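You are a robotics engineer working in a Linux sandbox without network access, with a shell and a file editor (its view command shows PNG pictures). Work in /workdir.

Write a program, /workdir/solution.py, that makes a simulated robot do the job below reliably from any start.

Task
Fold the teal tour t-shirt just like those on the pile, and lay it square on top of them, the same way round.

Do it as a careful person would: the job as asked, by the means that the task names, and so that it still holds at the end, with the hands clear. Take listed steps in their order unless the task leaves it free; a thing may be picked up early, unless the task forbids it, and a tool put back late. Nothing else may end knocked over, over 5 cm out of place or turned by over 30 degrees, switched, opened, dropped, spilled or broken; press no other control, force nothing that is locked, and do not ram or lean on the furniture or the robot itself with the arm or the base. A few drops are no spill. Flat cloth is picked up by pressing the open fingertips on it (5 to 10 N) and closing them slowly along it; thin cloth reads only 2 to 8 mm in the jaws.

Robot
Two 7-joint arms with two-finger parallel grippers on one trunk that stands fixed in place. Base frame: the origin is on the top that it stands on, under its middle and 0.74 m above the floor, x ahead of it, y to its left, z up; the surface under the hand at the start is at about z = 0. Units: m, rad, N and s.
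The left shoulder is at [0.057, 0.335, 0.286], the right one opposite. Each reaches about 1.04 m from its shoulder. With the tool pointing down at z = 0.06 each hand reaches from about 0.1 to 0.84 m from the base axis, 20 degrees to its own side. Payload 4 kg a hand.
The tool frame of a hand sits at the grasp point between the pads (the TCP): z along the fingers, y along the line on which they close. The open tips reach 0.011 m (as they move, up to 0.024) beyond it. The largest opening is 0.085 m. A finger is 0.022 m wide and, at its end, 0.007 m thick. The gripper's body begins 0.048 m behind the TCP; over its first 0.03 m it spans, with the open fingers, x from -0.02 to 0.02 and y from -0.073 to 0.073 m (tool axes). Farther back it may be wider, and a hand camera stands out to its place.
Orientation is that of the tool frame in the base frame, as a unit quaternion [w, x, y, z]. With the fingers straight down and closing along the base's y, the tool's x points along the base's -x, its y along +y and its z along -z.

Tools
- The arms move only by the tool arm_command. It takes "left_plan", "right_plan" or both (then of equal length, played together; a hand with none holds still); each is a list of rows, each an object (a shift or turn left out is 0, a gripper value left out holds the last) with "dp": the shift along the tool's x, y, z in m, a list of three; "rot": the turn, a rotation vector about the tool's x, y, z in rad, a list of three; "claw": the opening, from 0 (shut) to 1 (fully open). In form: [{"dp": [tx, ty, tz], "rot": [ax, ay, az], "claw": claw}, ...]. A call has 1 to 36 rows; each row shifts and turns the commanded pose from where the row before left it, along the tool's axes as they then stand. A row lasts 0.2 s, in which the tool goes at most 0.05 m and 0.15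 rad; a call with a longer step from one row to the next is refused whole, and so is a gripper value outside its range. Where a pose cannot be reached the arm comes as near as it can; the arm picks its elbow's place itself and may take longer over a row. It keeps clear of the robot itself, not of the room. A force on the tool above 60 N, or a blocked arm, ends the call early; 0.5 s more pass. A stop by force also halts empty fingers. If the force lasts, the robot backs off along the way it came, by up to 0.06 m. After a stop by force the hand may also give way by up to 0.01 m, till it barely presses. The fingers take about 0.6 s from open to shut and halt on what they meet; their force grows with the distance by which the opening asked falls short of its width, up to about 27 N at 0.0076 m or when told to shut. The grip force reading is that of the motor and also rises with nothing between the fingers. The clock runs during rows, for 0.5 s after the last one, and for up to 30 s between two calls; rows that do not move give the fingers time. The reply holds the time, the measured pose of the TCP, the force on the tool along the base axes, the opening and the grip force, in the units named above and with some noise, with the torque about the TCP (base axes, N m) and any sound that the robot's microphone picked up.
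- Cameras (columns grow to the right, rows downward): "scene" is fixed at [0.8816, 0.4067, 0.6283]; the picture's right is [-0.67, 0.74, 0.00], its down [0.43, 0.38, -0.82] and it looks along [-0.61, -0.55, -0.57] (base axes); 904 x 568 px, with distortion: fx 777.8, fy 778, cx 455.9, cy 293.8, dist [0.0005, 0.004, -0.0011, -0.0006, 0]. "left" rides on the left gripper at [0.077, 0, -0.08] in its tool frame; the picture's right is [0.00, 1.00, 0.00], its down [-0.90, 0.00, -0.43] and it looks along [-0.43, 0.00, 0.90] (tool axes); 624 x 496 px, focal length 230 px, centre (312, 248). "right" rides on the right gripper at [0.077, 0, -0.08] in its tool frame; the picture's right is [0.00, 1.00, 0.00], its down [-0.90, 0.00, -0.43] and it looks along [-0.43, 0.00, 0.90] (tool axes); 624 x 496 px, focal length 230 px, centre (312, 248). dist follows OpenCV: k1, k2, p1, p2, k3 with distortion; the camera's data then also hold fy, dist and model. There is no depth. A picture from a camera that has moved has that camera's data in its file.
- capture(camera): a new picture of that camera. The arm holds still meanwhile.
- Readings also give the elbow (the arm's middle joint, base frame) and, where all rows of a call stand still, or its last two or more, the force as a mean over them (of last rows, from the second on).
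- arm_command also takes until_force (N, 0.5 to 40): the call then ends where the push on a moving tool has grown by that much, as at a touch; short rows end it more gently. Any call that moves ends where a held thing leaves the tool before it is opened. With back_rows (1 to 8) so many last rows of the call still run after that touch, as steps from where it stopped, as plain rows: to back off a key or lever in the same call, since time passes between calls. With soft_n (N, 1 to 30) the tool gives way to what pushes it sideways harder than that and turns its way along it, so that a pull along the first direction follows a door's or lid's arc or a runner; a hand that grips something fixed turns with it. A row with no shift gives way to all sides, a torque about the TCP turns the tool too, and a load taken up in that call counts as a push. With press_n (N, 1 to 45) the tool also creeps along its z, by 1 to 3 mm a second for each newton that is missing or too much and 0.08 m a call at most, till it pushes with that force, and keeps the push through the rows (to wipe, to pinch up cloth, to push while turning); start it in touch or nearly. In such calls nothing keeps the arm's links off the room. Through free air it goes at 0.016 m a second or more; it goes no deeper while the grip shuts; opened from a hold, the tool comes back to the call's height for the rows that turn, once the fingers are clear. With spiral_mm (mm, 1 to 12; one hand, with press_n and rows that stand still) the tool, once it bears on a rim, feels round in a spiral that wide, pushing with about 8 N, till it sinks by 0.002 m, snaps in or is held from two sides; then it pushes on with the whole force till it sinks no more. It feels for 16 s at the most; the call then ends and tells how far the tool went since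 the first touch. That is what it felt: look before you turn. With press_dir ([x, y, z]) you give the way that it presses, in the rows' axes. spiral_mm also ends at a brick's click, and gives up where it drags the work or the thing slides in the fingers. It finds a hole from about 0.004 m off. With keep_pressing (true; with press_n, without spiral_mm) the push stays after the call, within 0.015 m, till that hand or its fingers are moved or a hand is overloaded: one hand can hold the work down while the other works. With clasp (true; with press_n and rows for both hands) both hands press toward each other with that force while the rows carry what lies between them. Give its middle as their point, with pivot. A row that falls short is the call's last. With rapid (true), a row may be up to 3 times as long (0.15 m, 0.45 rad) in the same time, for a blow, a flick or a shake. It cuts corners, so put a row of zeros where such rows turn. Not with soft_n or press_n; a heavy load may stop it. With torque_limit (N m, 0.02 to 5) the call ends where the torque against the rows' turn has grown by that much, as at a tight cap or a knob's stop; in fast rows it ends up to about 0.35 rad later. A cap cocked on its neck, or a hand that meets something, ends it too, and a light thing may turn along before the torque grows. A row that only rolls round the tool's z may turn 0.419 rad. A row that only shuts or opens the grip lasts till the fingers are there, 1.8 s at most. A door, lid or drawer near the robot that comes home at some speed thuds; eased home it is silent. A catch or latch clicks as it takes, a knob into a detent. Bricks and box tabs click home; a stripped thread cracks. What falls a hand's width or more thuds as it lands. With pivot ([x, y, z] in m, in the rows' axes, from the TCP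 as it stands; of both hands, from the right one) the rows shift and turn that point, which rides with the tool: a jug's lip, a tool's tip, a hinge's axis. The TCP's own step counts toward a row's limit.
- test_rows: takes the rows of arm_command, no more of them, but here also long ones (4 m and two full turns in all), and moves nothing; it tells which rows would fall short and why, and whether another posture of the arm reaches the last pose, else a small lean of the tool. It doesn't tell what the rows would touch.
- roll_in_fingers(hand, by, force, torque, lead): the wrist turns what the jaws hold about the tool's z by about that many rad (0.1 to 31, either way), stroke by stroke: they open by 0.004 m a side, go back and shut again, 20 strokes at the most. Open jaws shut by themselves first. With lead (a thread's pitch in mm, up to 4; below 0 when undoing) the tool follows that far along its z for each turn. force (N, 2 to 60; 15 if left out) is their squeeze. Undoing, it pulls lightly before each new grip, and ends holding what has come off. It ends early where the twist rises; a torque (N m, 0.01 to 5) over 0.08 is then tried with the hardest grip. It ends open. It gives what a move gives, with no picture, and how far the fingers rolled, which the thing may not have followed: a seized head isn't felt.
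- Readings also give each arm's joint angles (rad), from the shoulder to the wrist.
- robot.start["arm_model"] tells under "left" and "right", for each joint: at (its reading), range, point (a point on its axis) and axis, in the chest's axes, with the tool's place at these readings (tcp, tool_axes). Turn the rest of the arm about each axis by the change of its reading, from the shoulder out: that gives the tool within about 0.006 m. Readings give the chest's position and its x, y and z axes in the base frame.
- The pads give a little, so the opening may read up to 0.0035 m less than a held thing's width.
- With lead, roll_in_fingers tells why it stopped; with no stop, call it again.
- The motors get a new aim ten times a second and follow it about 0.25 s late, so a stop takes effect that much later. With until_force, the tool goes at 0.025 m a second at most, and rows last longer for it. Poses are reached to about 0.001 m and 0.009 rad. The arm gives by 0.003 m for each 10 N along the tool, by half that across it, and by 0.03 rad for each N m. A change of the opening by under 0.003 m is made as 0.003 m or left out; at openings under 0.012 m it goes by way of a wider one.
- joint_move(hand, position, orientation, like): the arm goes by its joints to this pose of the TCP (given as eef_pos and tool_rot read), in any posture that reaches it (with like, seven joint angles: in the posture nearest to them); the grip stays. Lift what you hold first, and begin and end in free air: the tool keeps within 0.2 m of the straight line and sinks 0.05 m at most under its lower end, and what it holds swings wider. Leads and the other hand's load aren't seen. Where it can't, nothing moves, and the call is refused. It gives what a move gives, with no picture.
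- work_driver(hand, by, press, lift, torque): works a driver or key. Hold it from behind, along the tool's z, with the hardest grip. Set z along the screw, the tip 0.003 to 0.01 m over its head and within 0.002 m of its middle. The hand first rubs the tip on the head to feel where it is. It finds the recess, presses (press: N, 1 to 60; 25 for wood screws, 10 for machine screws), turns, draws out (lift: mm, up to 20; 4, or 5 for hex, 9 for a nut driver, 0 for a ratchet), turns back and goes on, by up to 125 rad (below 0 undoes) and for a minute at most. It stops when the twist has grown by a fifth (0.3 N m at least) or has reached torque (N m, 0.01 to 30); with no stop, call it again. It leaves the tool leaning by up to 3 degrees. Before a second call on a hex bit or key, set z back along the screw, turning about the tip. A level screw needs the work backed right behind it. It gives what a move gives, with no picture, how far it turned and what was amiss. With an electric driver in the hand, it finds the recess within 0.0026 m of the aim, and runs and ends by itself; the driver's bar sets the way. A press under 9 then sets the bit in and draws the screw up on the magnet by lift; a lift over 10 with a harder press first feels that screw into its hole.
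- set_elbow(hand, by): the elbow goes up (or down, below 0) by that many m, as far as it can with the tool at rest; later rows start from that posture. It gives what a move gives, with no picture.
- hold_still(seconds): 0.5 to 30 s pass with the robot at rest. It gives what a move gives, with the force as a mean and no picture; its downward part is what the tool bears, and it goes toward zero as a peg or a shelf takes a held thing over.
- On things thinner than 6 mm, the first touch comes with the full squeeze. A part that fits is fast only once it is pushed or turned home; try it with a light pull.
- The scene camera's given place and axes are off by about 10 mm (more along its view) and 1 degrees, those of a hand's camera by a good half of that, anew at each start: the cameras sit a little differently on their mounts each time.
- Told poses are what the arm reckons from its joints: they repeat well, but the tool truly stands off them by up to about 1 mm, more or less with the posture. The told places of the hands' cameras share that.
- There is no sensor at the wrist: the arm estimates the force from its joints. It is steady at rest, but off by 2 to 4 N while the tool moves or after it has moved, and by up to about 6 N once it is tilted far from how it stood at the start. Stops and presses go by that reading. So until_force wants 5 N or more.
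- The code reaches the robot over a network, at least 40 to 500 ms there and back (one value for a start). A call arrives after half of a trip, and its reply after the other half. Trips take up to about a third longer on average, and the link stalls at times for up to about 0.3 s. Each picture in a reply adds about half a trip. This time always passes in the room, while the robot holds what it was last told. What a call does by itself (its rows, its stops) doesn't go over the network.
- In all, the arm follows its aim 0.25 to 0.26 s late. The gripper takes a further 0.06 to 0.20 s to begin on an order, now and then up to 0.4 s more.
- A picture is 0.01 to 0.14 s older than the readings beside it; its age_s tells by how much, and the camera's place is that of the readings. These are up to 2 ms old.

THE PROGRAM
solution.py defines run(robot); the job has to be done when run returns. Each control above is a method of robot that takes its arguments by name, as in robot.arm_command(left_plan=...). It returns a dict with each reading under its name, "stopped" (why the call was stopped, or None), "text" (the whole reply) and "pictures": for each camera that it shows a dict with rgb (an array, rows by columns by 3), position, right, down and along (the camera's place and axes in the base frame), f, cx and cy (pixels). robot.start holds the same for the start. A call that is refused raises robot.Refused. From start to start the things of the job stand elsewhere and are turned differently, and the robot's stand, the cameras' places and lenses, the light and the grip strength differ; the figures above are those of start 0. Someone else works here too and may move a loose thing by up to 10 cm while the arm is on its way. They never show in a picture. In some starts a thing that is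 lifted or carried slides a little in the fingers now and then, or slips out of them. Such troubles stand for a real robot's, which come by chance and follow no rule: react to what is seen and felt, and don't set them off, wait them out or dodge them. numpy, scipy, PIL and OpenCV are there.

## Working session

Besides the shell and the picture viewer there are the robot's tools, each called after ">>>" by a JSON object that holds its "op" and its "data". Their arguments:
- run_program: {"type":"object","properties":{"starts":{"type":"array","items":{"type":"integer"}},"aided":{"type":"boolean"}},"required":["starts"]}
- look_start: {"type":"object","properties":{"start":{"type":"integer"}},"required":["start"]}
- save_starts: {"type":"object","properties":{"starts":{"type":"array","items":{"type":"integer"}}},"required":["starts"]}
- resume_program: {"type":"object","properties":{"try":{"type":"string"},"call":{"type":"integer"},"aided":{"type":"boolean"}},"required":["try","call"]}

Start 0 reads:
time: 0.0
left_eef_pos: [0.4877, 0.2401, 0.3288]
left_tool_rot: [0.001, -0.001, 1.0, -0.001]
left_contact_force: [0.0, 0.0, 0.0]
left_wrist_torque: [0.0, 0.0, 0.0]
left_finger_gap: 0.0853
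left_grip_force: 0.0
left_joint angles: [-0.496, 0.553, -1.206, 1.398, 0.513, 1.531, 2.466]
left_elbow: [0.245, 0.4411, 0.647]
right_eef_pos: [0.4891, -0.2366, 0.2795]
right_tool_rot: [-0.001, 0.0, 1.0, 0.0]
right_contact_force: [0.0, 0.0, 0.0]
right_wrist_torque: [0.0, 0.0, 0.0]
right_finger_gap: 0.0853
right_grip_force: 0.0
right_joint angles: [-0.342, 0.463, -0.846, 1.517, 0.351, 1.323, 2.604]
right_elbow: [0.2312, -0.3989, 0.664]
chest position: [-0.0001, -0.0003, 0.2858]
chest axes: [[1.0, 0.0004, 0.0], [-0.0004, 1.0, 0.0], [0.0, 0.0, 1.0]]
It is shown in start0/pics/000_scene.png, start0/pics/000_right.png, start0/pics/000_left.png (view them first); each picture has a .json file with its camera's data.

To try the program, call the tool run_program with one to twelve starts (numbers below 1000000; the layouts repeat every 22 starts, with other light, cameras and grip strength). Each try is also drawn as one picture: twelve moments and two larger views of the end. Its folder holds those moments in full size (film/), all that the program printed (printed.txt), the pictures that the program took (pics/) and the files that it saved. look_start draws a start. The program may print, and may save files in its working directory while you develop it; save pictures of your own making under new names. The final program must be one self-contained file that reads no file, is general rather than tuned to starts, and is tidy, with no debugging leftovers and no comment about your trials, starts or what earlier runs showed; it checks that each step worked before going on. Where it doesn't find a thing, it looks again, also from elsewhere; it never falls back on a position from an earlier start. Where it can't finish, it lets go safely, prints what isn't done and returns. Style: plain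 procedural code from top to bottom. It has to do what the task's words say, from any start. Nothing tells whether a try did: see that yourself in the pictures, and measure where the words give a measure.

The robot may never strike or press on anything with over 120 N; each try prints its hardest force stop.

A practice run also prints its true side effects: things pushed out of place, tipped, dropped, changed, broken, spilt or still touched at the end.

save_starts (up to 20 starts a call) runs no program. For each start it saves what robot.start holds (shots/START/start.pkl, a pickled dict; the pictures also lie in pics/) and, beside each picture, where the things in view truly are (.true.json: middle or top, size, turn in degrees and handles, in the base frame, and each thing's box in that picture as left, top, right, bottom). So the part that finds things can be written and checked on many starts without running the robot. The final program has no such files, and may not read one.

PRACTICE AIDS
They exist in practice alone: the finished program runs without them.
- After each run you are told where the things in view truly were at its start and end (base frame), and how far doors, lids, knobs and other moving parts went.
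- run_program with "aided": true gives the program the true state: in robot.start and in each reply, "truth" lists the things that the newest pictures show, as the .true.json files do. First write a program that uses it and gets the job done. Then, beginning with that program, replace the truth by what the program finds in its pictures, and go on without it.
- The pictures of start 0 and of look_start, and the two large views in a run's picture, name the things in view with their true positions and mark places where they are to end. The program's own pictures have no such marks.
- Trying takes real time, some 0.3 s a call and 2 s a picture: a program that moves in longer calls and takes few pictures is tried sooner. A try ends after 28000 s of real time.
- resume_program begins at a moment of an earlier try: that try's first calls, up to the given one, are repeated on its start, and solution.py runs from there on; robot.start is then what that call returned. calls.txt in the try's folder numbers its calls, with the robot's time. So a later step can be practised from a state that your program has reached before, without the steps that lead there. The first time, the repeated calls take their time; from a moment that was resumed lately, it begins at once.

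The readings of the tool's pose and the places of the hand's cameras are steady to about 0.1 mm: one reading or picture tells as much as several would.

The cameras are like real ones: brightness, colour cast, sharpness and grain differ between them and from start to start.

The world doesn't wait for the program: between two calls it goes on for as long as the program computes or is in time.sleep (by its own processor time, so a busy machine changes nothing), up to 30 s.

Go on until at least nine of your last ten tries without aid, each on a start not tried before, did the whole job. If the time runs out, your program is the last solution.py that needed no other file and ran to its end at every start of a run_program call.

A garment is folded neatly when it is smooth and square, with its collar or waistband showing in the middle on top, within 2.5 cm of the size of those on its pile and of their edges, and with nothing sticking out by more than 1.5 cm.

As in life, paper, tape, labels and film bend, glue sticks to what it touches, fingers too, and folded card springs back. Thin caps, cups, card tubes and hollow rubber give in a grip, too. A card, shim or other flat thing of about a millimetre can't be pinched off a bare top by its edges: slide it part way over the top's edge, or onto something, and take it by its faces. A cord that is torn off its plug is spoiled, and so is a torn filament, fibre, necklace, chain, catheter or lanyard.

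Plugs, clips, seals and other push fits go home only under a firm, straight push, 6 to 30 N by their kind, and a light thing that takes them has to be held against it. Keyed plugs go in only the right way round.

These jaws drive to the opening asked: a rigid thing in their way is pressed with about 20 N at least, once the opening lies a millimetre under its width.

```bash
cd /workdir; ls -laR . | head -50; cat start0/pics/*.json; nproc; free -g; python -V
```

```text
.:
total 16
drwxr-xr-x  4 agent agent 4096 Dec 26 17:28 .
drwxr-xr-x 22 root  root  4096 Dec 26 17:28 ..
drwxr-xr-x  2 agent agent 4096 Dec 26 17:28 pics
drwxr-xr-x  3 agent agent 4096 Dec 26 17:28 start0

./pics:
total 8
drwxr-xr-x 2 agent agent 4096 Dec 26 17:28 .
drwxr-xr-x 4 agent agent 4096 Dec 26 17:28 ..

./start0:
total 12
drwxr-xr-x 3 agent agent 4096 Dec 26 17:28 .
drwxr-xr-x 4 agent agent 4096 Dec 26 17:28 ..
drwxr-xr-x 2 agent agent 4096 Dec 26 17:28 pics

./start0/pics:
total 1472
drwxr-xr-x 2 agent agent   4096 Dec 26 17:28 .
drwxr-xr-x 3 agent agent   4096 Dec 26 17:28 ..
-rw-r--r-- 1 agent agent    196 Jan  1  1970 000_left.json
-rw-r--r-- 1 agent agent 451153 Jan  1  1970 000_left.png
-rw-r--r-- 1 agent agent    195 Jan  1  1970 000_right.json
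-rw-r--r-- 1 agent agent 431558 Jan  1  1970 000_right.png
-rw-r--r-- 1 agent agent    275 Jan  1  1970 000_scene.json
-rw-r--r-- 1 agent agent 597191 Jan  1  1970 000_scene.png
{"position": [0.4109, 0.2397, 0.4094], "right": [-0.0021, 1.0, -0.0011], "down": [0.9017, 0.0024, 0.4324], "along": [0.4324, -0.0001, -0.9017], "f": 230.2, "cx": 312.0, "cy": 248.0, "age_s": 0.03}{"position": [0.4126, -0.2369, 0.3602], "right": [-0.0008, 1.0, -0.0001], "down": [0.903, 0.0008, 0.4295], "along": [0.4295, 0.0003, -0.903], "f": 230.2, "cx": 312.0, "cy": 248.0, "age_s": 0.036}{"position": [0.8816, 0.4067, 0.6283], "right": [-0.6677, 0.7444, 0.0], "down": [0.426, 0.3821, -0.8201], "along": [-0.6105, -0.5476, -0.5723], "f": 777.8, "cx": 455.9, "cy": 293.8, "fy": 778.0, "dist": [0.0005, 0.004, -0.0011, -0.0006, 0], "model": "radial", "age_s": 0.043}2
               total        used        free      shared  buff/cache   available
Mem:               3           0           3           0           0           3
Swap:              0           0           0
Python 3.13.15
```

View /workdir/start0/pics/000_scene.png

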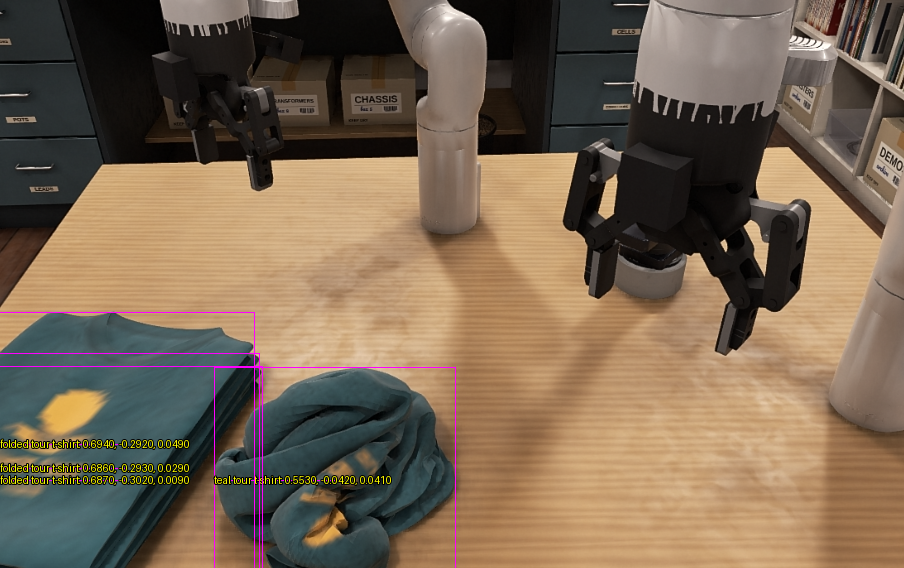

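View /workdir/start0/pics/000_right.png

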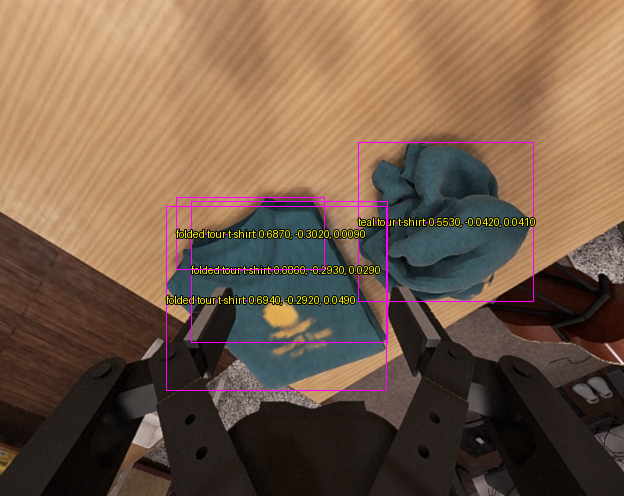

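View /workdir/start0/pics/000_left.png

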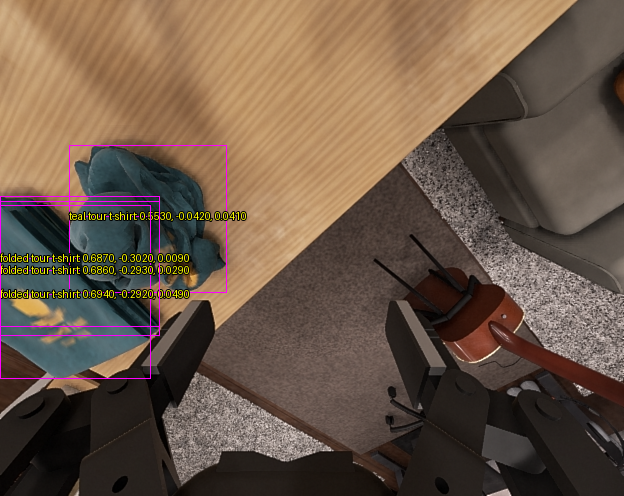

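>>> {"op": "save_starts", "data": {"starts": [0,1,2,3,4,5,6,7,8,9,10,11]}}

```text
shots/0: start.pkl, pics/000_scene.true.json, pics/000_right.true.json, pics/000_left.true.json
shots/1: start.pkl, pics/000_scene.true.json, pics/000_right.true.json, pics/000_left.true.json
shots/2: start.pkl, pics/000_scene.true.json, pics/000_right.true.json, pics/000_left.true.json
shots/3: start.pkl, pics/000_scene.true.json, pics/000_right.true.json, pics/000_left.true.json
shots/4: start.pkl, pics/000_scene.true.json, pics/000_right.true.json, pics/000_left.true.json
shots/5: start.pkl, pics/000_scene.true.json, pics/000_right.true.json, pics/000_left.true.json
shots/6: start.pkl, pics/000_scene.true.json, pics/000_right.true.json, pics/000_left.true.json
shots/7: start.pkl, pics/000_scene.true.json, pics/000_right.true.json, pics/000_left.true.json
shots/8: start.pkl, pics/000_scene.true.json, pics/000_right.true.json, pics/000_left.true.json
shots/9: start.pkl, pics/000_scene.true.json, pics/000_right.true.json, pics/000_left.true.json
shots/10: start.pkl, pics/000_scene.true.json, pics/000_right.true.json, pics/000_left.true.json
shots/11: start.pkl, pics/000_scene.true.json, pics/000_right.true.json, pics/000_left.true.json
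```

>>> {"op": "look_start", "data": {"start": 1}}

```text
time: 0.0
left_eef_pos: [0.4277, 0.1699, 0.2778]
left_tool_rot: [0.0, -0.001, 1.0, 0.0]
left_contact_force: [0.0, 0.0, 0.0]
left_wrist_torque: [0.0, 0.0, 0.0]
left_finger_gap: 0.0851
left_grip_force: 0.0
left_joint angles: [-0.07, 0.316, -0.639, 1.646, 0.197, 1.244, 2.532]
left_elbow: [0.1859, 0.3461, 0.687]
right_eef_pos: [0.4313, -0.1601, 0.3622]
right_tool_rot: [0.001, 0.0, 1.0, 0.001]
right_contact_force: [0.0, 0.0, 0.0]
right_wrist_torque: [0.0, 0.0, 0.0]
right_finger_gap: 0.0851
right_grip_force: 0.1
right_joint angles: [-0.084, 0.297, -0.707, 1.405, 0.192, 1.508, 2.527]
right_elbow: [0.1781, -0.3468, 0.6891]
chest position: [0.0, 0.0, 0.2857]
chest axes: [[1.0, 0.0004, 0.0], [-0.0004, 1.0, 0.0], [0.0, 0.0, 1.0]]
pictures: runs/002_start1/pics/000_scene.png, runs/002_start1/pics/000_right.png, runs/002_start1/pics/000_left.png
```

```bash
cd /workdir; ls shots/0 shots/0/pics; cat shots/0/pics/000_scene.true.json; echo; python -c "
import pickle,pprint
s=pickle.load(open('shots/0/start.pkl','rb'))
for k,v in s.items():
    if k=='pictures':
        for c,p in v.items(): print(c,{a:(b if a!='rgb' else b.shape) for a,b in p.items()})
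    else: print(k,repr(v))
"; pip list 2>/dev/null; which gcc g++ cc clang
```

```text
shots/0:
pics
start.pkl

shots/0/pics:
000_left.json
000_left.png
000_left.true.json
000_right.json
000_right.png
000_right.true.json
000_scene.json
000_scene.png
000_scene.true.json
{"time_s": 0.0, "things": [{"name": "teal tour t-shirt", "centre": [0.553, -0.042, 0.041], "corners": [[0.632, 0.075, 0.002], [0.464, 0.038, 0.011], [0.441, -0.136, 0.012], [0.64, -0.116, 0.029]], "top_z": 0.141, "own_corners": [[0.442, -0.131, 0.002], [0.538, -0.032, 0.001], [0.57, -0.156, 0.003], [0.449, -0.057, 0.001]], "lies_open": 0.13, "neck": [0.637, 0.07, 0.009], "box": [214, 367, 455, 588]}, {"name": "folded tour t-shirt", "centre": [0.694, -0.292, 0.049], "size": [0.286, 0.372, 0.02], "yaw": 118.0, "tilt": 0, "foot_top_z": [0.039, 0.059], "box": [-11, 312, 254, 577]}, {"name": "folded tour t-shirt", "centre": [0.686, -0.293, 0.029], "size": [0.286, 0.372, 0.02], "yaw": 119.0, "tilt": 0, "foot_top_z": [0.016, 0.041], "box": [-11, 353, 259, 588]}, {"name": "folded tour t-shirt", "centre": [0.687, -0.302, 0.009], "size": [0.286, 0.372, 0.02], "yaw": 116.0, "tilt": 0, "foot_top_z": [-0.004, 0.022], "box": [-11, 366, 262, 588]}]}
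stopped None
text 'time: 0.0\nleft_eef_pos: [0.4877, 0.2401, 0.3288]\nleft_tool_rot: [0.001, -0.001, 1.0, -0.001]\nleft_contact_force: [0.0, 0.0, 0.0]\nleft_wrist_torque: [0.0, 0.0, 0.0]\nleft_finger_gap: 0.0853\nleft_grip_force: 0.0\nleft_joint angles: [-0.496, 0.553, -1.206, 1.398, 0.513, 1.531, 2.466]\nleft_elbow: [0.245, 0.4411, 0.647]\nright_eef_pos: [0.4891, -0.2366, 0.2795]\nright_tool_rot: [-0.001, 0.0, 1.0, 0.0]\nright_contact_force: [0.0, 0.0, 0.0]\nright_wrist_torque: [0.0, 0.0, 0.0]\nright_finger_gap: 0.0853\nright_grip_force: 0.0\nright_joint angles: [-0.342, 0.463, -0.846, 1.517, 0.351, 1.323, 2.604]\nright_elbow: [0.2312, -0.3989, 0.664]\nchest position: [-0.0001, -0.0003, 0.2858]\nchest axes: [[1.0, 0.0004, 0.0], [-0.0004, 1.0, 0.0], [0.0, 0.0, 1.0]]'
time 0.0
left_eef_pos [0.4877, 0.2401, 0.3288]
left_tool_rot [0.001, -0.001, 1.0, -0.001]
left_contact_force [0.0, 0.0, 0.0]
left_wrist_torque [0.0, 0.0, 0.0]
left_finger_gap 0.0853
left_grip_force 0.0
left_joint angles [-0.496, 0.553, -1.206, 1.398, 0.513, 1.531, 2.466]
left_elbow [0.245, 0.4411, 0.647]
right_eef_pos [0.4891, -0.2366, 0.2795]
right_tool_rot [-0.001, 0.0, 1.0, 0.0]
right_contact_force [0.0, 0.0, 0.0]
right_wrist_torque [0.0, 0.0, 0.0]
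right_finger_gap 0.0853
right_grip_force 0.0
right_joint angles [-0.342, 0.463, -0.846, 1.517, 0.351, 1.323, 2.604]
right_elbow [0.2312, -0.3989, 0.664]
chest position [-0.0001, -0.0003, 0.2858]
chest axes [[1.0, 0.0004, 0.0], [-0.0004, 1.0, 0.0], [0.0, 0.0, 1.0]]
scene {'position': array([0.8816, 0.4067, 0.6283]), 'right': array([-0.6677,  0.7444,  0.    ]), 'down': array([ 0.426 ,  0.3821, -0.8201]), 'along': array([-0.6105, -0.5476, -0.5723]), 'f': 777.8, 'cx': 455.9, 'cy': 293.8, 'fy': 778.0, 'dist': array([ 0.0005,  0.004 , -0.0011, -0.0006,  0.    ]), 'model': 'radial', 'age_s': 0.043, 'rgb': (568, 904, 3)}
right {'position': array([ 0.4126, -0.2369,  0.3602]), 'right': array([-8.e-04,  1.e+00, -1.e-04]), 'down': array([9.030e-01, 8.000e-04, 4.295e-01]), 'along': array([ 4.295e-01,  3.000e-04, -9.030e-01]), 'f': 230.2, 'cx': 312.0, 'cy': 248.0, 'age_s': 0.036, 'rgb': (496, 624, 3)}
left {'position': array([0.4109, 0.2397, 0.4094]), 'right': array([-0.0021,  1.    , -0.0011]), 'down': array([0.9017, 0.0024, 0.4324]), 'along': array([ 4.324e-01, -1.000e-04, -9.017e-01]), 'f': 230.2, 'cx': 312.0, 'cy': 248.0, 'age_s': 0.03, 'rgb': (496, 624, 3)}
arm_model {'left': {'at': [-0.49637, 0.55257, -1.20602, 1.39714, 0.5133, 1.53118, 2.46667], 'range': [[-3.05433, 3.05433], [-2.19911, 2.19911], [-3.05433, 3.05433], [0.03491, 2.53073], [-3.05433, 3.05433], [-2.04204, 2.04204], [-3.05433, 3.05433]], 'point': [[0.06, 0.33, -0.1283], [0.0574, 0.3347, 0.0], [0.1515, 0.3929, 0.1791], [0.2452, 0.4411, 0.3613], [0.4047, 0.3068, 0.3566], [0.4873, 0.2406, 0.3526], [0.4875, 0.2403, 0.1852]], 'axis': [[0.0, 0.0, -1.0], [-0.4763, 0.8793, 0.0], [0.4616, 0.25, 0.8511], [0.5292, 0.6925, -0.4904], [0.781, -0.6234, -0.0374], [0.6238, 0.7816, 0.0004], [0.002, -0.0011, -1.0]], 'slides': [False,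 False, False, False, False, False, False], 'tcp': [0.4878, 0.2401, 0.0431], 'tool_axes': [[-1.0, -0.0012, -0.002], [-0.0012, 1.0, -0.0011], [0.002, -0.0011, -1.0]]}, 'right': {'at': [-0.34243, 0.46304, -0.84579, 1.51617, 0.35168, 1.32226, 2.60333], 'range': [[-3.05433, 3.05433], [-2.19911, 2.19911], [-3.05433, 3.05433], [0.03491, 2.53073], [-3.05433, 3.05433], [-2.04204, 2.04204], [-3.05433, 3.05433]], 'point': [[0.06, -0.33, -0.1283], [0.0582, -0.3351, 0.0], [0.1446, -0.3726, 0.1883], [0.2305, -0.3987, 0.3786], [0.4013, -0.2898, 0.3293], [0.4893, -0.237, 0.3031], [0.489, -0.2368, 0.1357]], 'axis': [[0.0, 0.0, 1.0], [0.3357, 0.942, 0.0], [-0.4207, 0.1499, -0.8947], [-0.4081, 0.8495, 0.3343], [-0.832, -0.4969, 0.2469], [-0.5126, 0.8586, 0.0006], [0.0012, 0.0, 1.0]], 'slides': [False, False, False, False, False, False, False], 'tcp': [0.4889, -0.2368, -0.0064], 'tool_axes': [[-1.0, 0.0001, 0.0012], [0.0001, 1.0, 0.0], [-0.0012, 0.0, -1.0]]}}which: no gcc in (/usr/local/sbin:/usr/local/bin:/usr/sbin:/usr/bin:/sbin:/bin)
which: no g++ in (/usr/local/sbin:/usr/local/bin:/usr/sbin:/usr/bin:/sbin:/bin)
which: no cc in (/usr/local/sbin:/usr/local/bin:/usr/sbin:/usr/bin:/sbin:/bin)
which: no clang in (/usr/local/sbin:/usr/local/bin:/usr/sbin:/usr/bin:/sbin:/bin)
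```

>>> {"op": "save_starts", "data": {"starts": [12,13,14,15,16,17,18,19,20,21]}}

```text
shots/12: start.pkl, pics/000_scene.true.json, pics/000_right.true.json, pics/000_left.true.json
shots/13: start.pkl, pics/000_scene.true.json, pics/000_right.true.json, pics/000_left.true.json
shots/14: start.pkl, pics/000_scene.true.json, pics/000_right.true.json, pics/000_left.true.json
shots/15: start.pkl, pics/000_scene.true.json, pics/000_right.true.json, pics/000_left.true.json
shots/16: start.pkl, pics/000_scene.true.json, pics/000_right.true.json, pics/000_left.true.json
shots/17: start.pkl, pics/000_scene.true.json, pics/000_right.true.json, pics/000_left.true.json
shots/18: start.pkl, pics/000_scene.true.json, pics/000_right.true.json, pics/000_left.true.json
shots/19: start.pkl, pics/000_scene.true.json, pics/000_right.true.json, pics/000_left.true.json
shots/20: start.pkl, pics/000_scene.true.json, pics/000_right.true.json, pics/000_left.true.json
shots/21: start.pkl, pics/000_scene.true.json, pics/000_right.true.json, pics/000_left.true.json
```

```bash
cd /workdir; python -c "
import numpy, scipy, cv2, PIL; print(numpy.__version__, scipy.__version__, cv2.__version__, PIL.__version__)
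import pickle, json, numpy as np
from PIL import Image
for g in range(4):
    rows=[]
    for i in range(g*6,min(22,g*6+6)):
        s=pickle.load(open(f'shots/{i}/start.pkl','rb'))
        ims=[cv2.resize(s['pictures'][c]['rgb'],None,fx=300/s['pictures'][c]['rgb'].shape[0],fy=300/s['pictures'][c]['rgb'].shape[0],interpolation=cv2.INTER_AREA) for c in ['scene','right','left']]
        r=np.hstack(ims); r=cv2.resize(r,(1230,300)); cv2.putText(r,str(i),(5,25),0,1,(255,0,0),2); rows.append(r)
        th={}
        for c in ['scene','right','left']:
            for t in json.load(open(f'shots/{i}/pics/000_{c}.true.json'))['things']:
                th[(t['name'],tuple(t['centre']))]=t
        print(i, s['pictures']['scene']['position'], s['pictures']['scene']['rgb'].shape,s['pictures']['left']['rgb'].shape, s['pictures']['left']['f'])
        for t in th.values(): print('   ',{k:v for k,v in t.items() if k not in ('box','corners','own_corners')})
    Image.fromarray(np.vstack(rows)).save(f'pics/sheet{g}.png')
"; python -c "
import sys,os
for p in sys.path:
    if os.path.isdir(p) and 'site' in p: print(os.listdir(p))"
```

```text
2.3.5 1.16.1 4.12.0 12.3.0
0 [0.8816 0.4067 0.6283] (568, 904, 3) (496, 624, 3) 230.2
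    {'name': 'teal tour t-shirt', 'centre': [0.553, -0.042, 0.041], 'top_z': 0.141, 'lies_open': 0.13, 'neck': [0.637, 0.07, 0.009]}
    {'name': 'folded tour t-shirt', 'centre': [0.694, -0.292, 0.049], 'size': [0.286, 0.372, 0.02], 'yaw': 118.0, 'tilt': 0, 'foot_top_z': [0.039, 0.059]}
    {'name': 'folded tour t-shirt', 'centre': [0.686, -0.293, 0.029], 'size': [0.286, 0.372, 0.02], 'yaw': 119.0, 'tilt': 0, 'foot_top_z': [0.016, 0.041]}
    {'name': 'folded tour t-shirt', 'centre': [0.687, -0.302, 0.009], 'size': [0.286, 0.372, 0.02], 'yaw': 116.0, 'tilt': 0, 'foot_top_z': [-0.004, 0.022]}
1 [0.8693 0.1037 0.691 ] (568, 904, 3) (496, 624, 3) 230.2
    {'name': 'teal tour t-shirt', 'centre': [0.488, 0.022, 0.041], 'top_z': 0.141, 'lies_open': 0.13, 'neck': [0.597, 0.11, 0.009]}
    {'name': 'folded tour t-shirt', 'centre': [0.681, -0.306, 0.049], 'size': [0.286, 0.372, 0.02], 'yaw': 126.0, 'tilt': 0, 'foot_top_z': [0.039, 0.059]}
    {'name': 'folded tour t-shirt', 'centre': [0.666, -0.302, 0.029], 'size': [0.286, 0.372, 0.02], 'yaw': 127.0, 'tilt': 0, 'foot_top_z': [0.016, 0.041]}
2 [ 0.7294 -0.0372  0.7686] (568, 904, 3) (496, 624, 3) 230.2
    {'name': 'teal tour t-shirt', 'centre': [0.279, -0.004, 0.041], 'top_z': 0.141, 'lies_open': 0.13, 'neck': [0.338, 0.123, 0.009]}
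    {'name': 'folded tour t-shirt', 'centre': [0.524, -0.243, 0.049], 'size': [0.286, 0.372, 0.02], 'yaw': 123.0, 'tilt': 0, 'foot_top_z': [0.039, 0.059]}
    {'name': 'folded tour t-shirt', 'centre': [0.51, -0.241, 0.029], 'size': [0.286, 0.372, 0.02], 'yaw': 124.0, 'tilt': 0, 'foot_top_z': [0.016, 0.041]}
    {'name': 'folded tour t-shirt', 'centre': [0.512, -0.25, 0.009], 'size': [0.286, 0.372, 0.02], 'yaw': 122.0, 'tilt': 0, 'foot_top_z': [-0.004, 0.022]}
3 [0.9388 0.4919 0.9947] (568, 904, 3) (496, 624, 3) 230.2
    {'name': 'teal tour t-shirt', 'centre': [0.47, 0.103, 0.041], 'top_z': 0.141, 'lies_open': 0.13, 'neck': [0.61, 0.087, 0.009]}
    {'name': 'folded tour t-shirt', 'centre': [0.357, -0.24, 0.049], 'size': [0.286, 0.372, 0.02], 'yaw': 95.0, 'tilt': 0, 'foot_top_z': [0.039, 0.059]}
    {'name': 'folded tour t-shirt', 'centre': [0.348, -0.242, 0.029], 'size': [0.286, 0.372, 0.02], 'yaw': 97.0, 'tilt': 0, 'foot_top_z': [0.016, 0.041]}
    {'name': 'folded tour t-shirt', 'centre': [0.343, -0.246, 0.009], 'size': [0.286, 0.372, 0.02], 'yaw': 94.0, 'tilt': 0, 'foot_top_z': [-0.004, 0.022]}
4 [0.7857 0.2963 0.7406] (568, 904, 3) (496, 624, 3) 230.2
    {'name': 'teal tour t-shirt', 'centre': [0.571, 0.041, 0.041], 'top_z': 0.141, 'lies_open': 0.13, 'neck': [0.688, 0.119, 0.009]}
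    {'name': 'folded tour t-shirt', 'centre': [0.787, -0.262, 0.049], 'size': [0.286, 0.372, 0.02], 'yaw': 144.0, 'tilt': 0, 'foot_top_z': [0.039, 0.059]}
    {'name': 'folded tour t-shirt', 'centre': [0.78, -0.268, 0.029], 'size': [0.286, 0.372, 0.02], 'yaw': 145.0, 'tilt': 0, 'foot_top_z': [0.016, 0.041]}
    {'name': 'folded tour t-shirt', 'centre': [0.784, -0.278, 0.009], 'size': [0.286, 0.372, 0.02], 'yaw': 142.0, 'tilt': 0, 'foot_top_z': [-0.004, 0.022]}
5 [ 0.9092 -0.1359  0.8045] (568, 904, 3) (496, 624, 3) 230.2
    {'name': 'teal tour t-shirt', 'centre': [0.402, -0.264, 0.041], 'top_z': 0.141, 'lies_open': 0.13, 'neck': [0.513, -0.179, 0.009]}
    {'name': 'folded tour t-shirt', 'centre': [0.613, -0.423, 0.049], 'size': [0.286, 0.372, 0.02], 'yaw': 143.0, 'tilt': 0, 'foot_top_z': [0.039, 0.059]}
    {'name': 'folded tour t-shirt', 'centre': [0.607, -0.429, 0.029], 'size': [0.286, 0.372, 0.02], 'yaw': 144.0, 'tilt': 0, 'foot_top_z': [0.016, 0.041]}
    {'name': 'folded tour t-shirt', 'centre': [0.61, -0.439, 0.009], 'size': [0.286, 0.372, 0.02], 'yaw': 141.0, 'tilt': 0, 'foot_top_z': [-0.004, 0.022]}
6 [0.8898 0.2597 0.5654] (568, 904, 3) (496, 624, 3) 230.2
    {'name': 'teal tour t-shirt', 'centre': [0.442, -0.002, 0.041], 'top_z': 0.141, 'lies_open': 0.13, 'neck': [0.582, -0.004, 0.009]}
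    {'name': 'folded tour t-shirt', 'centre': [0.453, -0.36, 0.049], 'size': [0.286, 0.372, 0.02], 'yaw': 91.0, 'tilt': 0, 'foot_top_z': [0.039, 0.059]}
    {'name': 'folded tour t-shirt', 'centre': [0.444, -0.357, 0.029], 'size': [0.286, 0.372, 0.02], 'yaw': 92.0, 'tilt': 0, 'foot_top_z': [0.016, 0.041]}
    {'name': 'folded tour t-shirt', 'centre': [0.437, -0.36, 0.009], 'size': [0.286, 0.372, 0.02], 'yaw': 90.0, 'tilt': 0, 'foot_top_z': [-0.004, 0.022]}
7 [ 0.9835 -0.5136  0.9542] (568, 904, 3) (496, 624, 3) 230.2
    {'name': 'teal tour t-shirt', 'centre': [0.511, -0.109, 0.041], 'top_z': 0.141, 'lies_open': 0.13, 'neck': [0.594, 0.005, 0.009]}
    {'name': 'folded tour t-shirt', 'centre': [0.687, -0.375, 0.049], 'size': [0.286, 0.372, 0.02], 'yaw': 118.0, 'tilt': 0, 'foot_top_z': [0.039, 0.059]}
    {'name': 'folded tour t-shirt', 'centre': [0.679, -0.375, 0.029], 'size': [0.286, 0.372, 0.02], 'yaw': 119.0, 'tilt': 0, 'foot_top_z': [0.016, 0.041]}
    {'name': 'folded tour t-shirt', 'centre': [0.68, -0.385, 0.009], 'size': [0.286, 0.372, 0.02], 'yaw': 116.0, 'tilt': 0, 'foot_top_z': [-0.004, 0.022]}
8 [0.8969 0.0065 0.5756] (568, 904, 3) (496, 624, 3) 230.2
    {'name': 'teal tour t-shirt', 'centre': [0.291, 0.044, 0.041], 'top_z': 0.141, 'lies_open': 0.13, 'neck': [0.418, 0.103, 0.009]}
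    {'name': 'folded tour t-shirt', 'centre': [0.576, -0.244, 0.049], 'size': [0.286, 0.372, 0.02], 'yaw': 144.0, 'tilt': 0, 'foot_top_z': [0.039, 0.059]}
    {'name': 'folded tour t-shirt', 'centre': [0.569, -0.249, 0.029], 'size': [0.286, 0.372, 0.02], 'yaw': 145.0, 'tilt': 0, 'foot_top_z': [0.016, 0.041]}
    {'name': 'folded tour t-shirt', 'centre': [0.573, -0.26, 0.009], 'size': [0.286, 0.372, 0.02], 'yaw': 142.0, 'tilt': 0, 'foot_top_z': [-0.004, 0.022]}
9 [0.0981 0.4744 0.7881] (568, 904, 3) (496, 624, 3) 230.2
    {'name': 'teal tour t-shirt', 'centre': [0.387, 0.092, 0.041], 'top_z': 0.141, 'lies_open': 0.13, 'neck': [0.526, 0.112, 0.009]}
    {'name': 'folded tour t-shirt', 'centre': [0.371, -0.255, 0.049], 'size': [0.286, 0.372, 0.02], 'yaw': 85.0, 'tilt': 0, 'foot_top_z': [0.039, 0.059]}
    {'name': 'folded tour t-shirt', 'centre': [0.362, -0.244, 0.029], 'size': [0.286, 0.372, 0.02], 'yaw': 86.0, 'tilt': 0, 'foot_top_z': [0.016, 0.041]}
    {'name': 'folded tour t-shirt', 'centre': [0.356, -0.247, 0.009], 'size': [0.286, 0.372, 0.02], 'yaw': 83.0, 'tilt': 0, 'foot_top_z': [-0.004, 0.022]}
10 [0.9345 0.1902 0.7005] (568, 904, 3) (496, 624, 3) 230.2
    {'name': 'teal tour t-shirt', 'centre': [0.474, 0.032, 0.041], 'top_z': 0.141, 'lies_open': 0.13, 'neck': [0.55, 0.15, 0.009]}
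    {'name': 'folded tour t-shirt', 'centre': [0.616, -0.246, 0.049], 'size': [0.286, 0.372, 0.02], 'yaw': 131.0, 'tilt': 0, 'foot_top_z': [0.039, 0.059]}
    {'name': 'folded tour t-shirt', 'centre': [0.603, -0.247, 0.029], 'size': [0.286, 0.372, 0.02], 'yaw': 132.0, 'tilt': 0, 'foot_top_z': [0.016, 0.041]}
    {'name': 'folded tour t-shirt', 'centre': [0.601, -0.253, 0.009], 'size': [0.286, 0.372, 0.02], 'yaw': 130.0, 'tilt': 0, 'foot_top_z': [-0.004, 0.022]}
11 [0.9927 0.4005 1.1147] (568, 904, 3) (496, 624, 3) 230.2
    {'name': 'teal tour t-shirt', 'centre': [0.366, 0.321, 0.041], 'top_z': 0.141, 'lies_open': 0.13, 'neck': [0.459, 0.427, 0.009]}
    {'name': 'folded tour t-shirt', 'centre': [0.622, 0.027, 0.049], 'size': [0.286, 0.372, 0.02], 'yaw': 122.0, 'tilt': 0, 'foot_top_z': [0.039, 0.059]}
    {'name': 'folded tour t-shirt', 'centre': [0.61, 0.03, 0.029], 'size': [0.286, 0.372, 0.02], 'yaw': 124.0, 'tilt': 0, 'foot_top_z': [0.016, 0.041]}
    {'name': 'folded tour t-shirt', 'centre': [0.611, 0.02, 0.009], 'size': [0.286, 0.372, 0.02], 'yaw': 121.0, 'tilt': 0, 'foot_top_z': [-0.004, 0.022]}
12 [ 0.8691 -0.1082  0.6524] (568, 904, 3) (496, 624, 3) 230.2
    {'name': 'teal tour t-shirt', 'centre': [0.425, 0.015, 0.041], 'top_z': 0.141, 'lies_open': 0.13, 'neck': [0.554, -0.041, 0.009]}
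    {'name': 'folded tour t-shirt', 'centre': [0.437, -0.31, 0.049], 'size': [0.286, 0.372, 0.02], 'yaw': 84.0, 'tilt': 0, 'foot_top_z': [0.039, 0.059]}
    {'name': 'folded tour t-shirt', 'centre': [0.427, -0.298, 0.029], 'size': [0.286, 0.372, 0.02], 'yaw': 85.0, 'tilt': 0, 'foot_top_z': [0.016, 0.041]}
    {'name': 'folded tour t-shirt', 'centre': [0.422, -0.301, 0.009], 'size': [0.286, 0.372, 0.02], 'yaw': 82.0, 'tilt': 0, 'foot_top_z': [-0.004, 0.022]}
13 [0.9424 0.1551 0.5759] (568, 904, 3) (496, 624, 3) 230.2
    {'name': 'teal tour t-shirt', 'centre': [0.347, 0.022, 0.041], 'top_z': 0.141, 'lies_open': 0.13, 'neck': [0.448, 0.119, 0.009]}
    {'name': 'folded tour t-shirt', 'centre': [0.66, -0.256, 0.049], 'size': [0.286, 0.372, 0.02], 'yaw': 136.0, 'tilt': 0, 'foot_top_z': [0.039, 0.059]}
    {'name': 'folded tour t-shirt', 'centre': [0.651, -0.261, 0.029], 'size': [0.286, 0.372, 0.02], 'yaw': 137.0, 'tilt': 0, 'foot_top_z': [0.016, 0.041]}
    {'name': 'folded tour t-shirt', 'centre': [0.649, -0.267, 0.009], 'size': [0.286, 0.372, 0.02], 'yaw': 135.0, 'tilt': 0, 'foot_top_z': [-0.004, 0.022]}
14 [0.8826 0.3031 0.7189] (568, 904, 3) (496, 624, 3) 230.2
    {'name': 'teal tour t-shirt', 'centre': [0.288, -0.004, 0.041], 'top_z': 0.141, 'lies_open': 0.13, 'neck': [0.418, 0.047, 0.009]}
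    {'name': 'folded tour t-shirt', 'centre': [0.482, -0.259, 0.049], 'size': [0.286, 0.372, 0.02], 'yaw': 133.0, 'tilt': 0, 'foot_top_z': [0.039, 0.059]}
    {'name': 'folded tour t-shirt', 'centre': [0.469, -0.262, 0.029], 'size': [0.286, 0.372, 0.02], 'yaw': 134.0, 'tilt': 0, 'foot_top_z': [0.016, 0.041]}
    {'name': 'folded tour t-shirt', 'centre': [0.468, -0.268, 0.009], 'size': [0.286, 0.372, 0.02], 'yaw': 132.0, 'tilt': 0, 'foot_top_z': [-0.004, 0.022]}
15 [ 0.6902 -0.6194  0.7169] (568, 904, 3) (496, 624, 3) 230.2
    {'name': 'teal tour t-shirt', 'centre': [0.519, -0.311, 0.041], 'top_z': 0.141, 'lies_open': 0.13, 'neck': [0.62, -0.214, 0.009]}
    {'name': 'folded tour t-shirt', 'centre': [0.638, -0.58, 0.049], 'size': [0.286, 0.372, 0.02], 'yaw': 143.0, 'tilt': 0, 'foot_top_z': [0.039, 0.059]}
    {'name': 'folded tour t-shirt', 'centre': [0.633, -0.587, 0.029], 'size': [0.286, 0.372, 0.02], 'yaw': 144.0, 'tilt': 0, 'foot_top_z': [0.016, 0.041]}
    {'name': 'folded tour t-shirt', 'centre': [0.635, -0.597, 0.009], 'size': [0.286, 0.372, 0.02], 'yaw': 141.0, 'tilt': 0, 'foot_top_z': [-0.004, 0.022]}
16 [0.884  0.0184 0.6539] (568, 904, 3) (496, 624, 3) 230.2
    {'name': 'teal tour t-shirt', 'centre': [0.495, 0.059, 0.041], 'top_z': 0.141, 'lies_open': 0.13, 'neck': [0.596, 0.156, 0.009]}
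    {'name': 'folded tour t-shirt', 'centre': [0.627, -0.29, 0.049], 'size': [0.286, 0.372, 0.02], 'yaw': 139.0, 'tilt': 0, 'foot_top_z': [0.039, 0.059]}
    {'name': 'folded tour t-shirt', 'centre': [0.621, -0.297, 0.029], 'size': [0.286, 0.372, 0.02], 'yaw': 140.0, 'tilt': 0, 'foot_top_z': [0.016, 0.041]}
    {'name': 'folded tour t-shirt', 'centre': [0.62, -0.303, 0.009], 'size': [0.286, 0.372, 0.02], 'yaw': 138.0, 'tilt': 0, 'foot_top_z': [-0.004, 0.022]}
17 [ 0.9102 -0.5825  0.5628] (568, 904, 3) (496, 624, 3) 230.2
    {'name': 'teal tour t-shirt', 'centre': [0.5, -0.163, 0.041], 'top_z': 0.141, 'lies_open': 0.13, 'neck': [0.614, -0.082, 0.009]}
    {'name': 'folded tour t-shirt', 'centre': [0.679, -0.409, 0.049], 'size': [0.286, 0.372, 0.02], 'yaw': 131.0, 'tilt': 0, 'foot_top_z': [0.039, 0.059]}
    {'name': 'folded tour t-shirt', 'centre': [0.666, -0.41, 0.029], 'size': [0.286, 0.372, 0.02], 'yaw': 132.0, 'tilt': 0, 'foot_top_z': [0.016, 0.041]}
    {'name': 'folded tour t-shirt', 'centre': [0.664, -0.416, 0.009], 'size': [0.286, 0.372, 0.02], 'yaw': 130.0, 'tilt': 0, 'foot_top_z': [-0.004, 0.022]}
18 [0.8809 0.248  0.6277] (568, 904, 3) (496, 624, 3) 230.2
    {'name': 'teal tour t-shirt', 'centre': [0.504, -0.046, 0.041], 'top_z': 0.141, 'lies_open': 0.13, 'neck': [0.608, 0.048, 0.009]}
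    {'name': 'folded tour t-shirt', 'centre': [0.722, -0.285, 0.049], 'size': [0.286, 0.372, 0.02], 'yaw': 149.0, 'tilt': 0, 'foot_top_z': [0.039, 0.059]}
    {'name': 'folded tour t-shirt', 'centre': [0.712, -0.287, 0.029], 'size': [0.286, 0.372, 0.02], 'yaw': 150.0, 'tilt': 0, 'foot_top_z': [0.016, 0.041]}
19 [0.8237 0.2528 0.6267] (568, 904, 3) (496, 624, 3) 230.2
    {'name': 'teal tour t-shirt', 'centre': [0.474, 0.072, 0.041], 'top_z': 0.141, 'lies_open': 0.13, 'neck': [0.613, 0.093, 0.009]}
    {'name': 'folded tour t-shirt', 'centre': [0.481, -0.296, 0.049], 'size': [0.286, 0.372, 0.02], 'yaw': 97.0, 'tilt': 0, 'foot_top_z': [0.039, 0.059]}
    {'name': 'folded tour t-shirt', 'centre': [0.472, -0.297, 0.029], 'size': [0.286, 0.372, 0.02], 'yaw': 98.0, 'tilt': 0, 'foot_top_z': [0.016, 0.041]}
    {'name': 'folded tour t-shirt', 'centre': [0.467, -0.305, 0.009], 'size': [0.286, 0.372, 0.02], 'yaw': 96.0, 'tilt': 0, 'foot_top_z': [-0.004, 0.022]}
20 [ 0.8459 -0.4377  0.6611] (568, 904, 3) (496, 624, 3) 230.2
    {'name': 'teal tour t-shirt', 'centre': [0.522, -0.247, 0.041], 'top_z': 0.141, 'lies_open': 0.13, 'neck': [0.597, -0.128, 0.009]}
21 [ 0.6924 -0.8242  0.7332] (568, 904, 3) (496, 624, 3) 230.2
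    {'name': 'teal tour t-shirt', 'centre': [0.622, -0.396, 0.041], 'top_z': 0.141, 'lies_open': 0.13, 'neck': [0.762, -0.399, 0.009]}
    {'name': 'folded tour t-shirt', 'centre': [0.536, -0.707, 0.049], 'size': [0.286, 0.372, 0.02], 'yaw': 94.0, 'tilt': 0, 'foot_top_z': [0.039, 0.059]}
    {'name': 'folded tour t-shirt', 'centre': [0.527, -0.709, 0.029], 'size': [0.286, 0.372, 0.02], 'yaw': 95.0, 'tilt': 0, 'foot_top_z': [0.016, 0.041]}
    {'name': 'folded tour t-shirt', 'centre': [0.521, -0.712, 0.009], 'size': [0.286, 0.372, 0.02], 'yaw': 93.0, 'tilt': 0, 'foot_top_z': [-0.004, 0.022]}
['numpy.libs', 'mujoco', 'glfw', 'absl', 'numpy', 'mujoco.libs', 'pyopengl-3.1.10.dist-info', 'scipy', 'scipy-1.16.1.dist-info', 'pillow-12.3.0.dist-info', 'fsspec-2024.12.0.dist-info', 'fsspec', 'numpy-2.3.5.dist-info', 'importlib_resources', 'absl_py-2.2.2.dist-info', 'etils', 'glfw-2.10.0.dist-info', 'OpenGL', 'zipp', 'mujoco-3.10.0.dist-info', '__pycache__', 'PIL', 'pillow.libs', 'etils-1.12.0.dist-info', 'typing_extensions-4.15.0.dist-info', 'typing_extensions.py', 'importlib_resources-6.4.4.dist-info', 'zipp-3.21.0.dist-info', 'scipy.libs']
```

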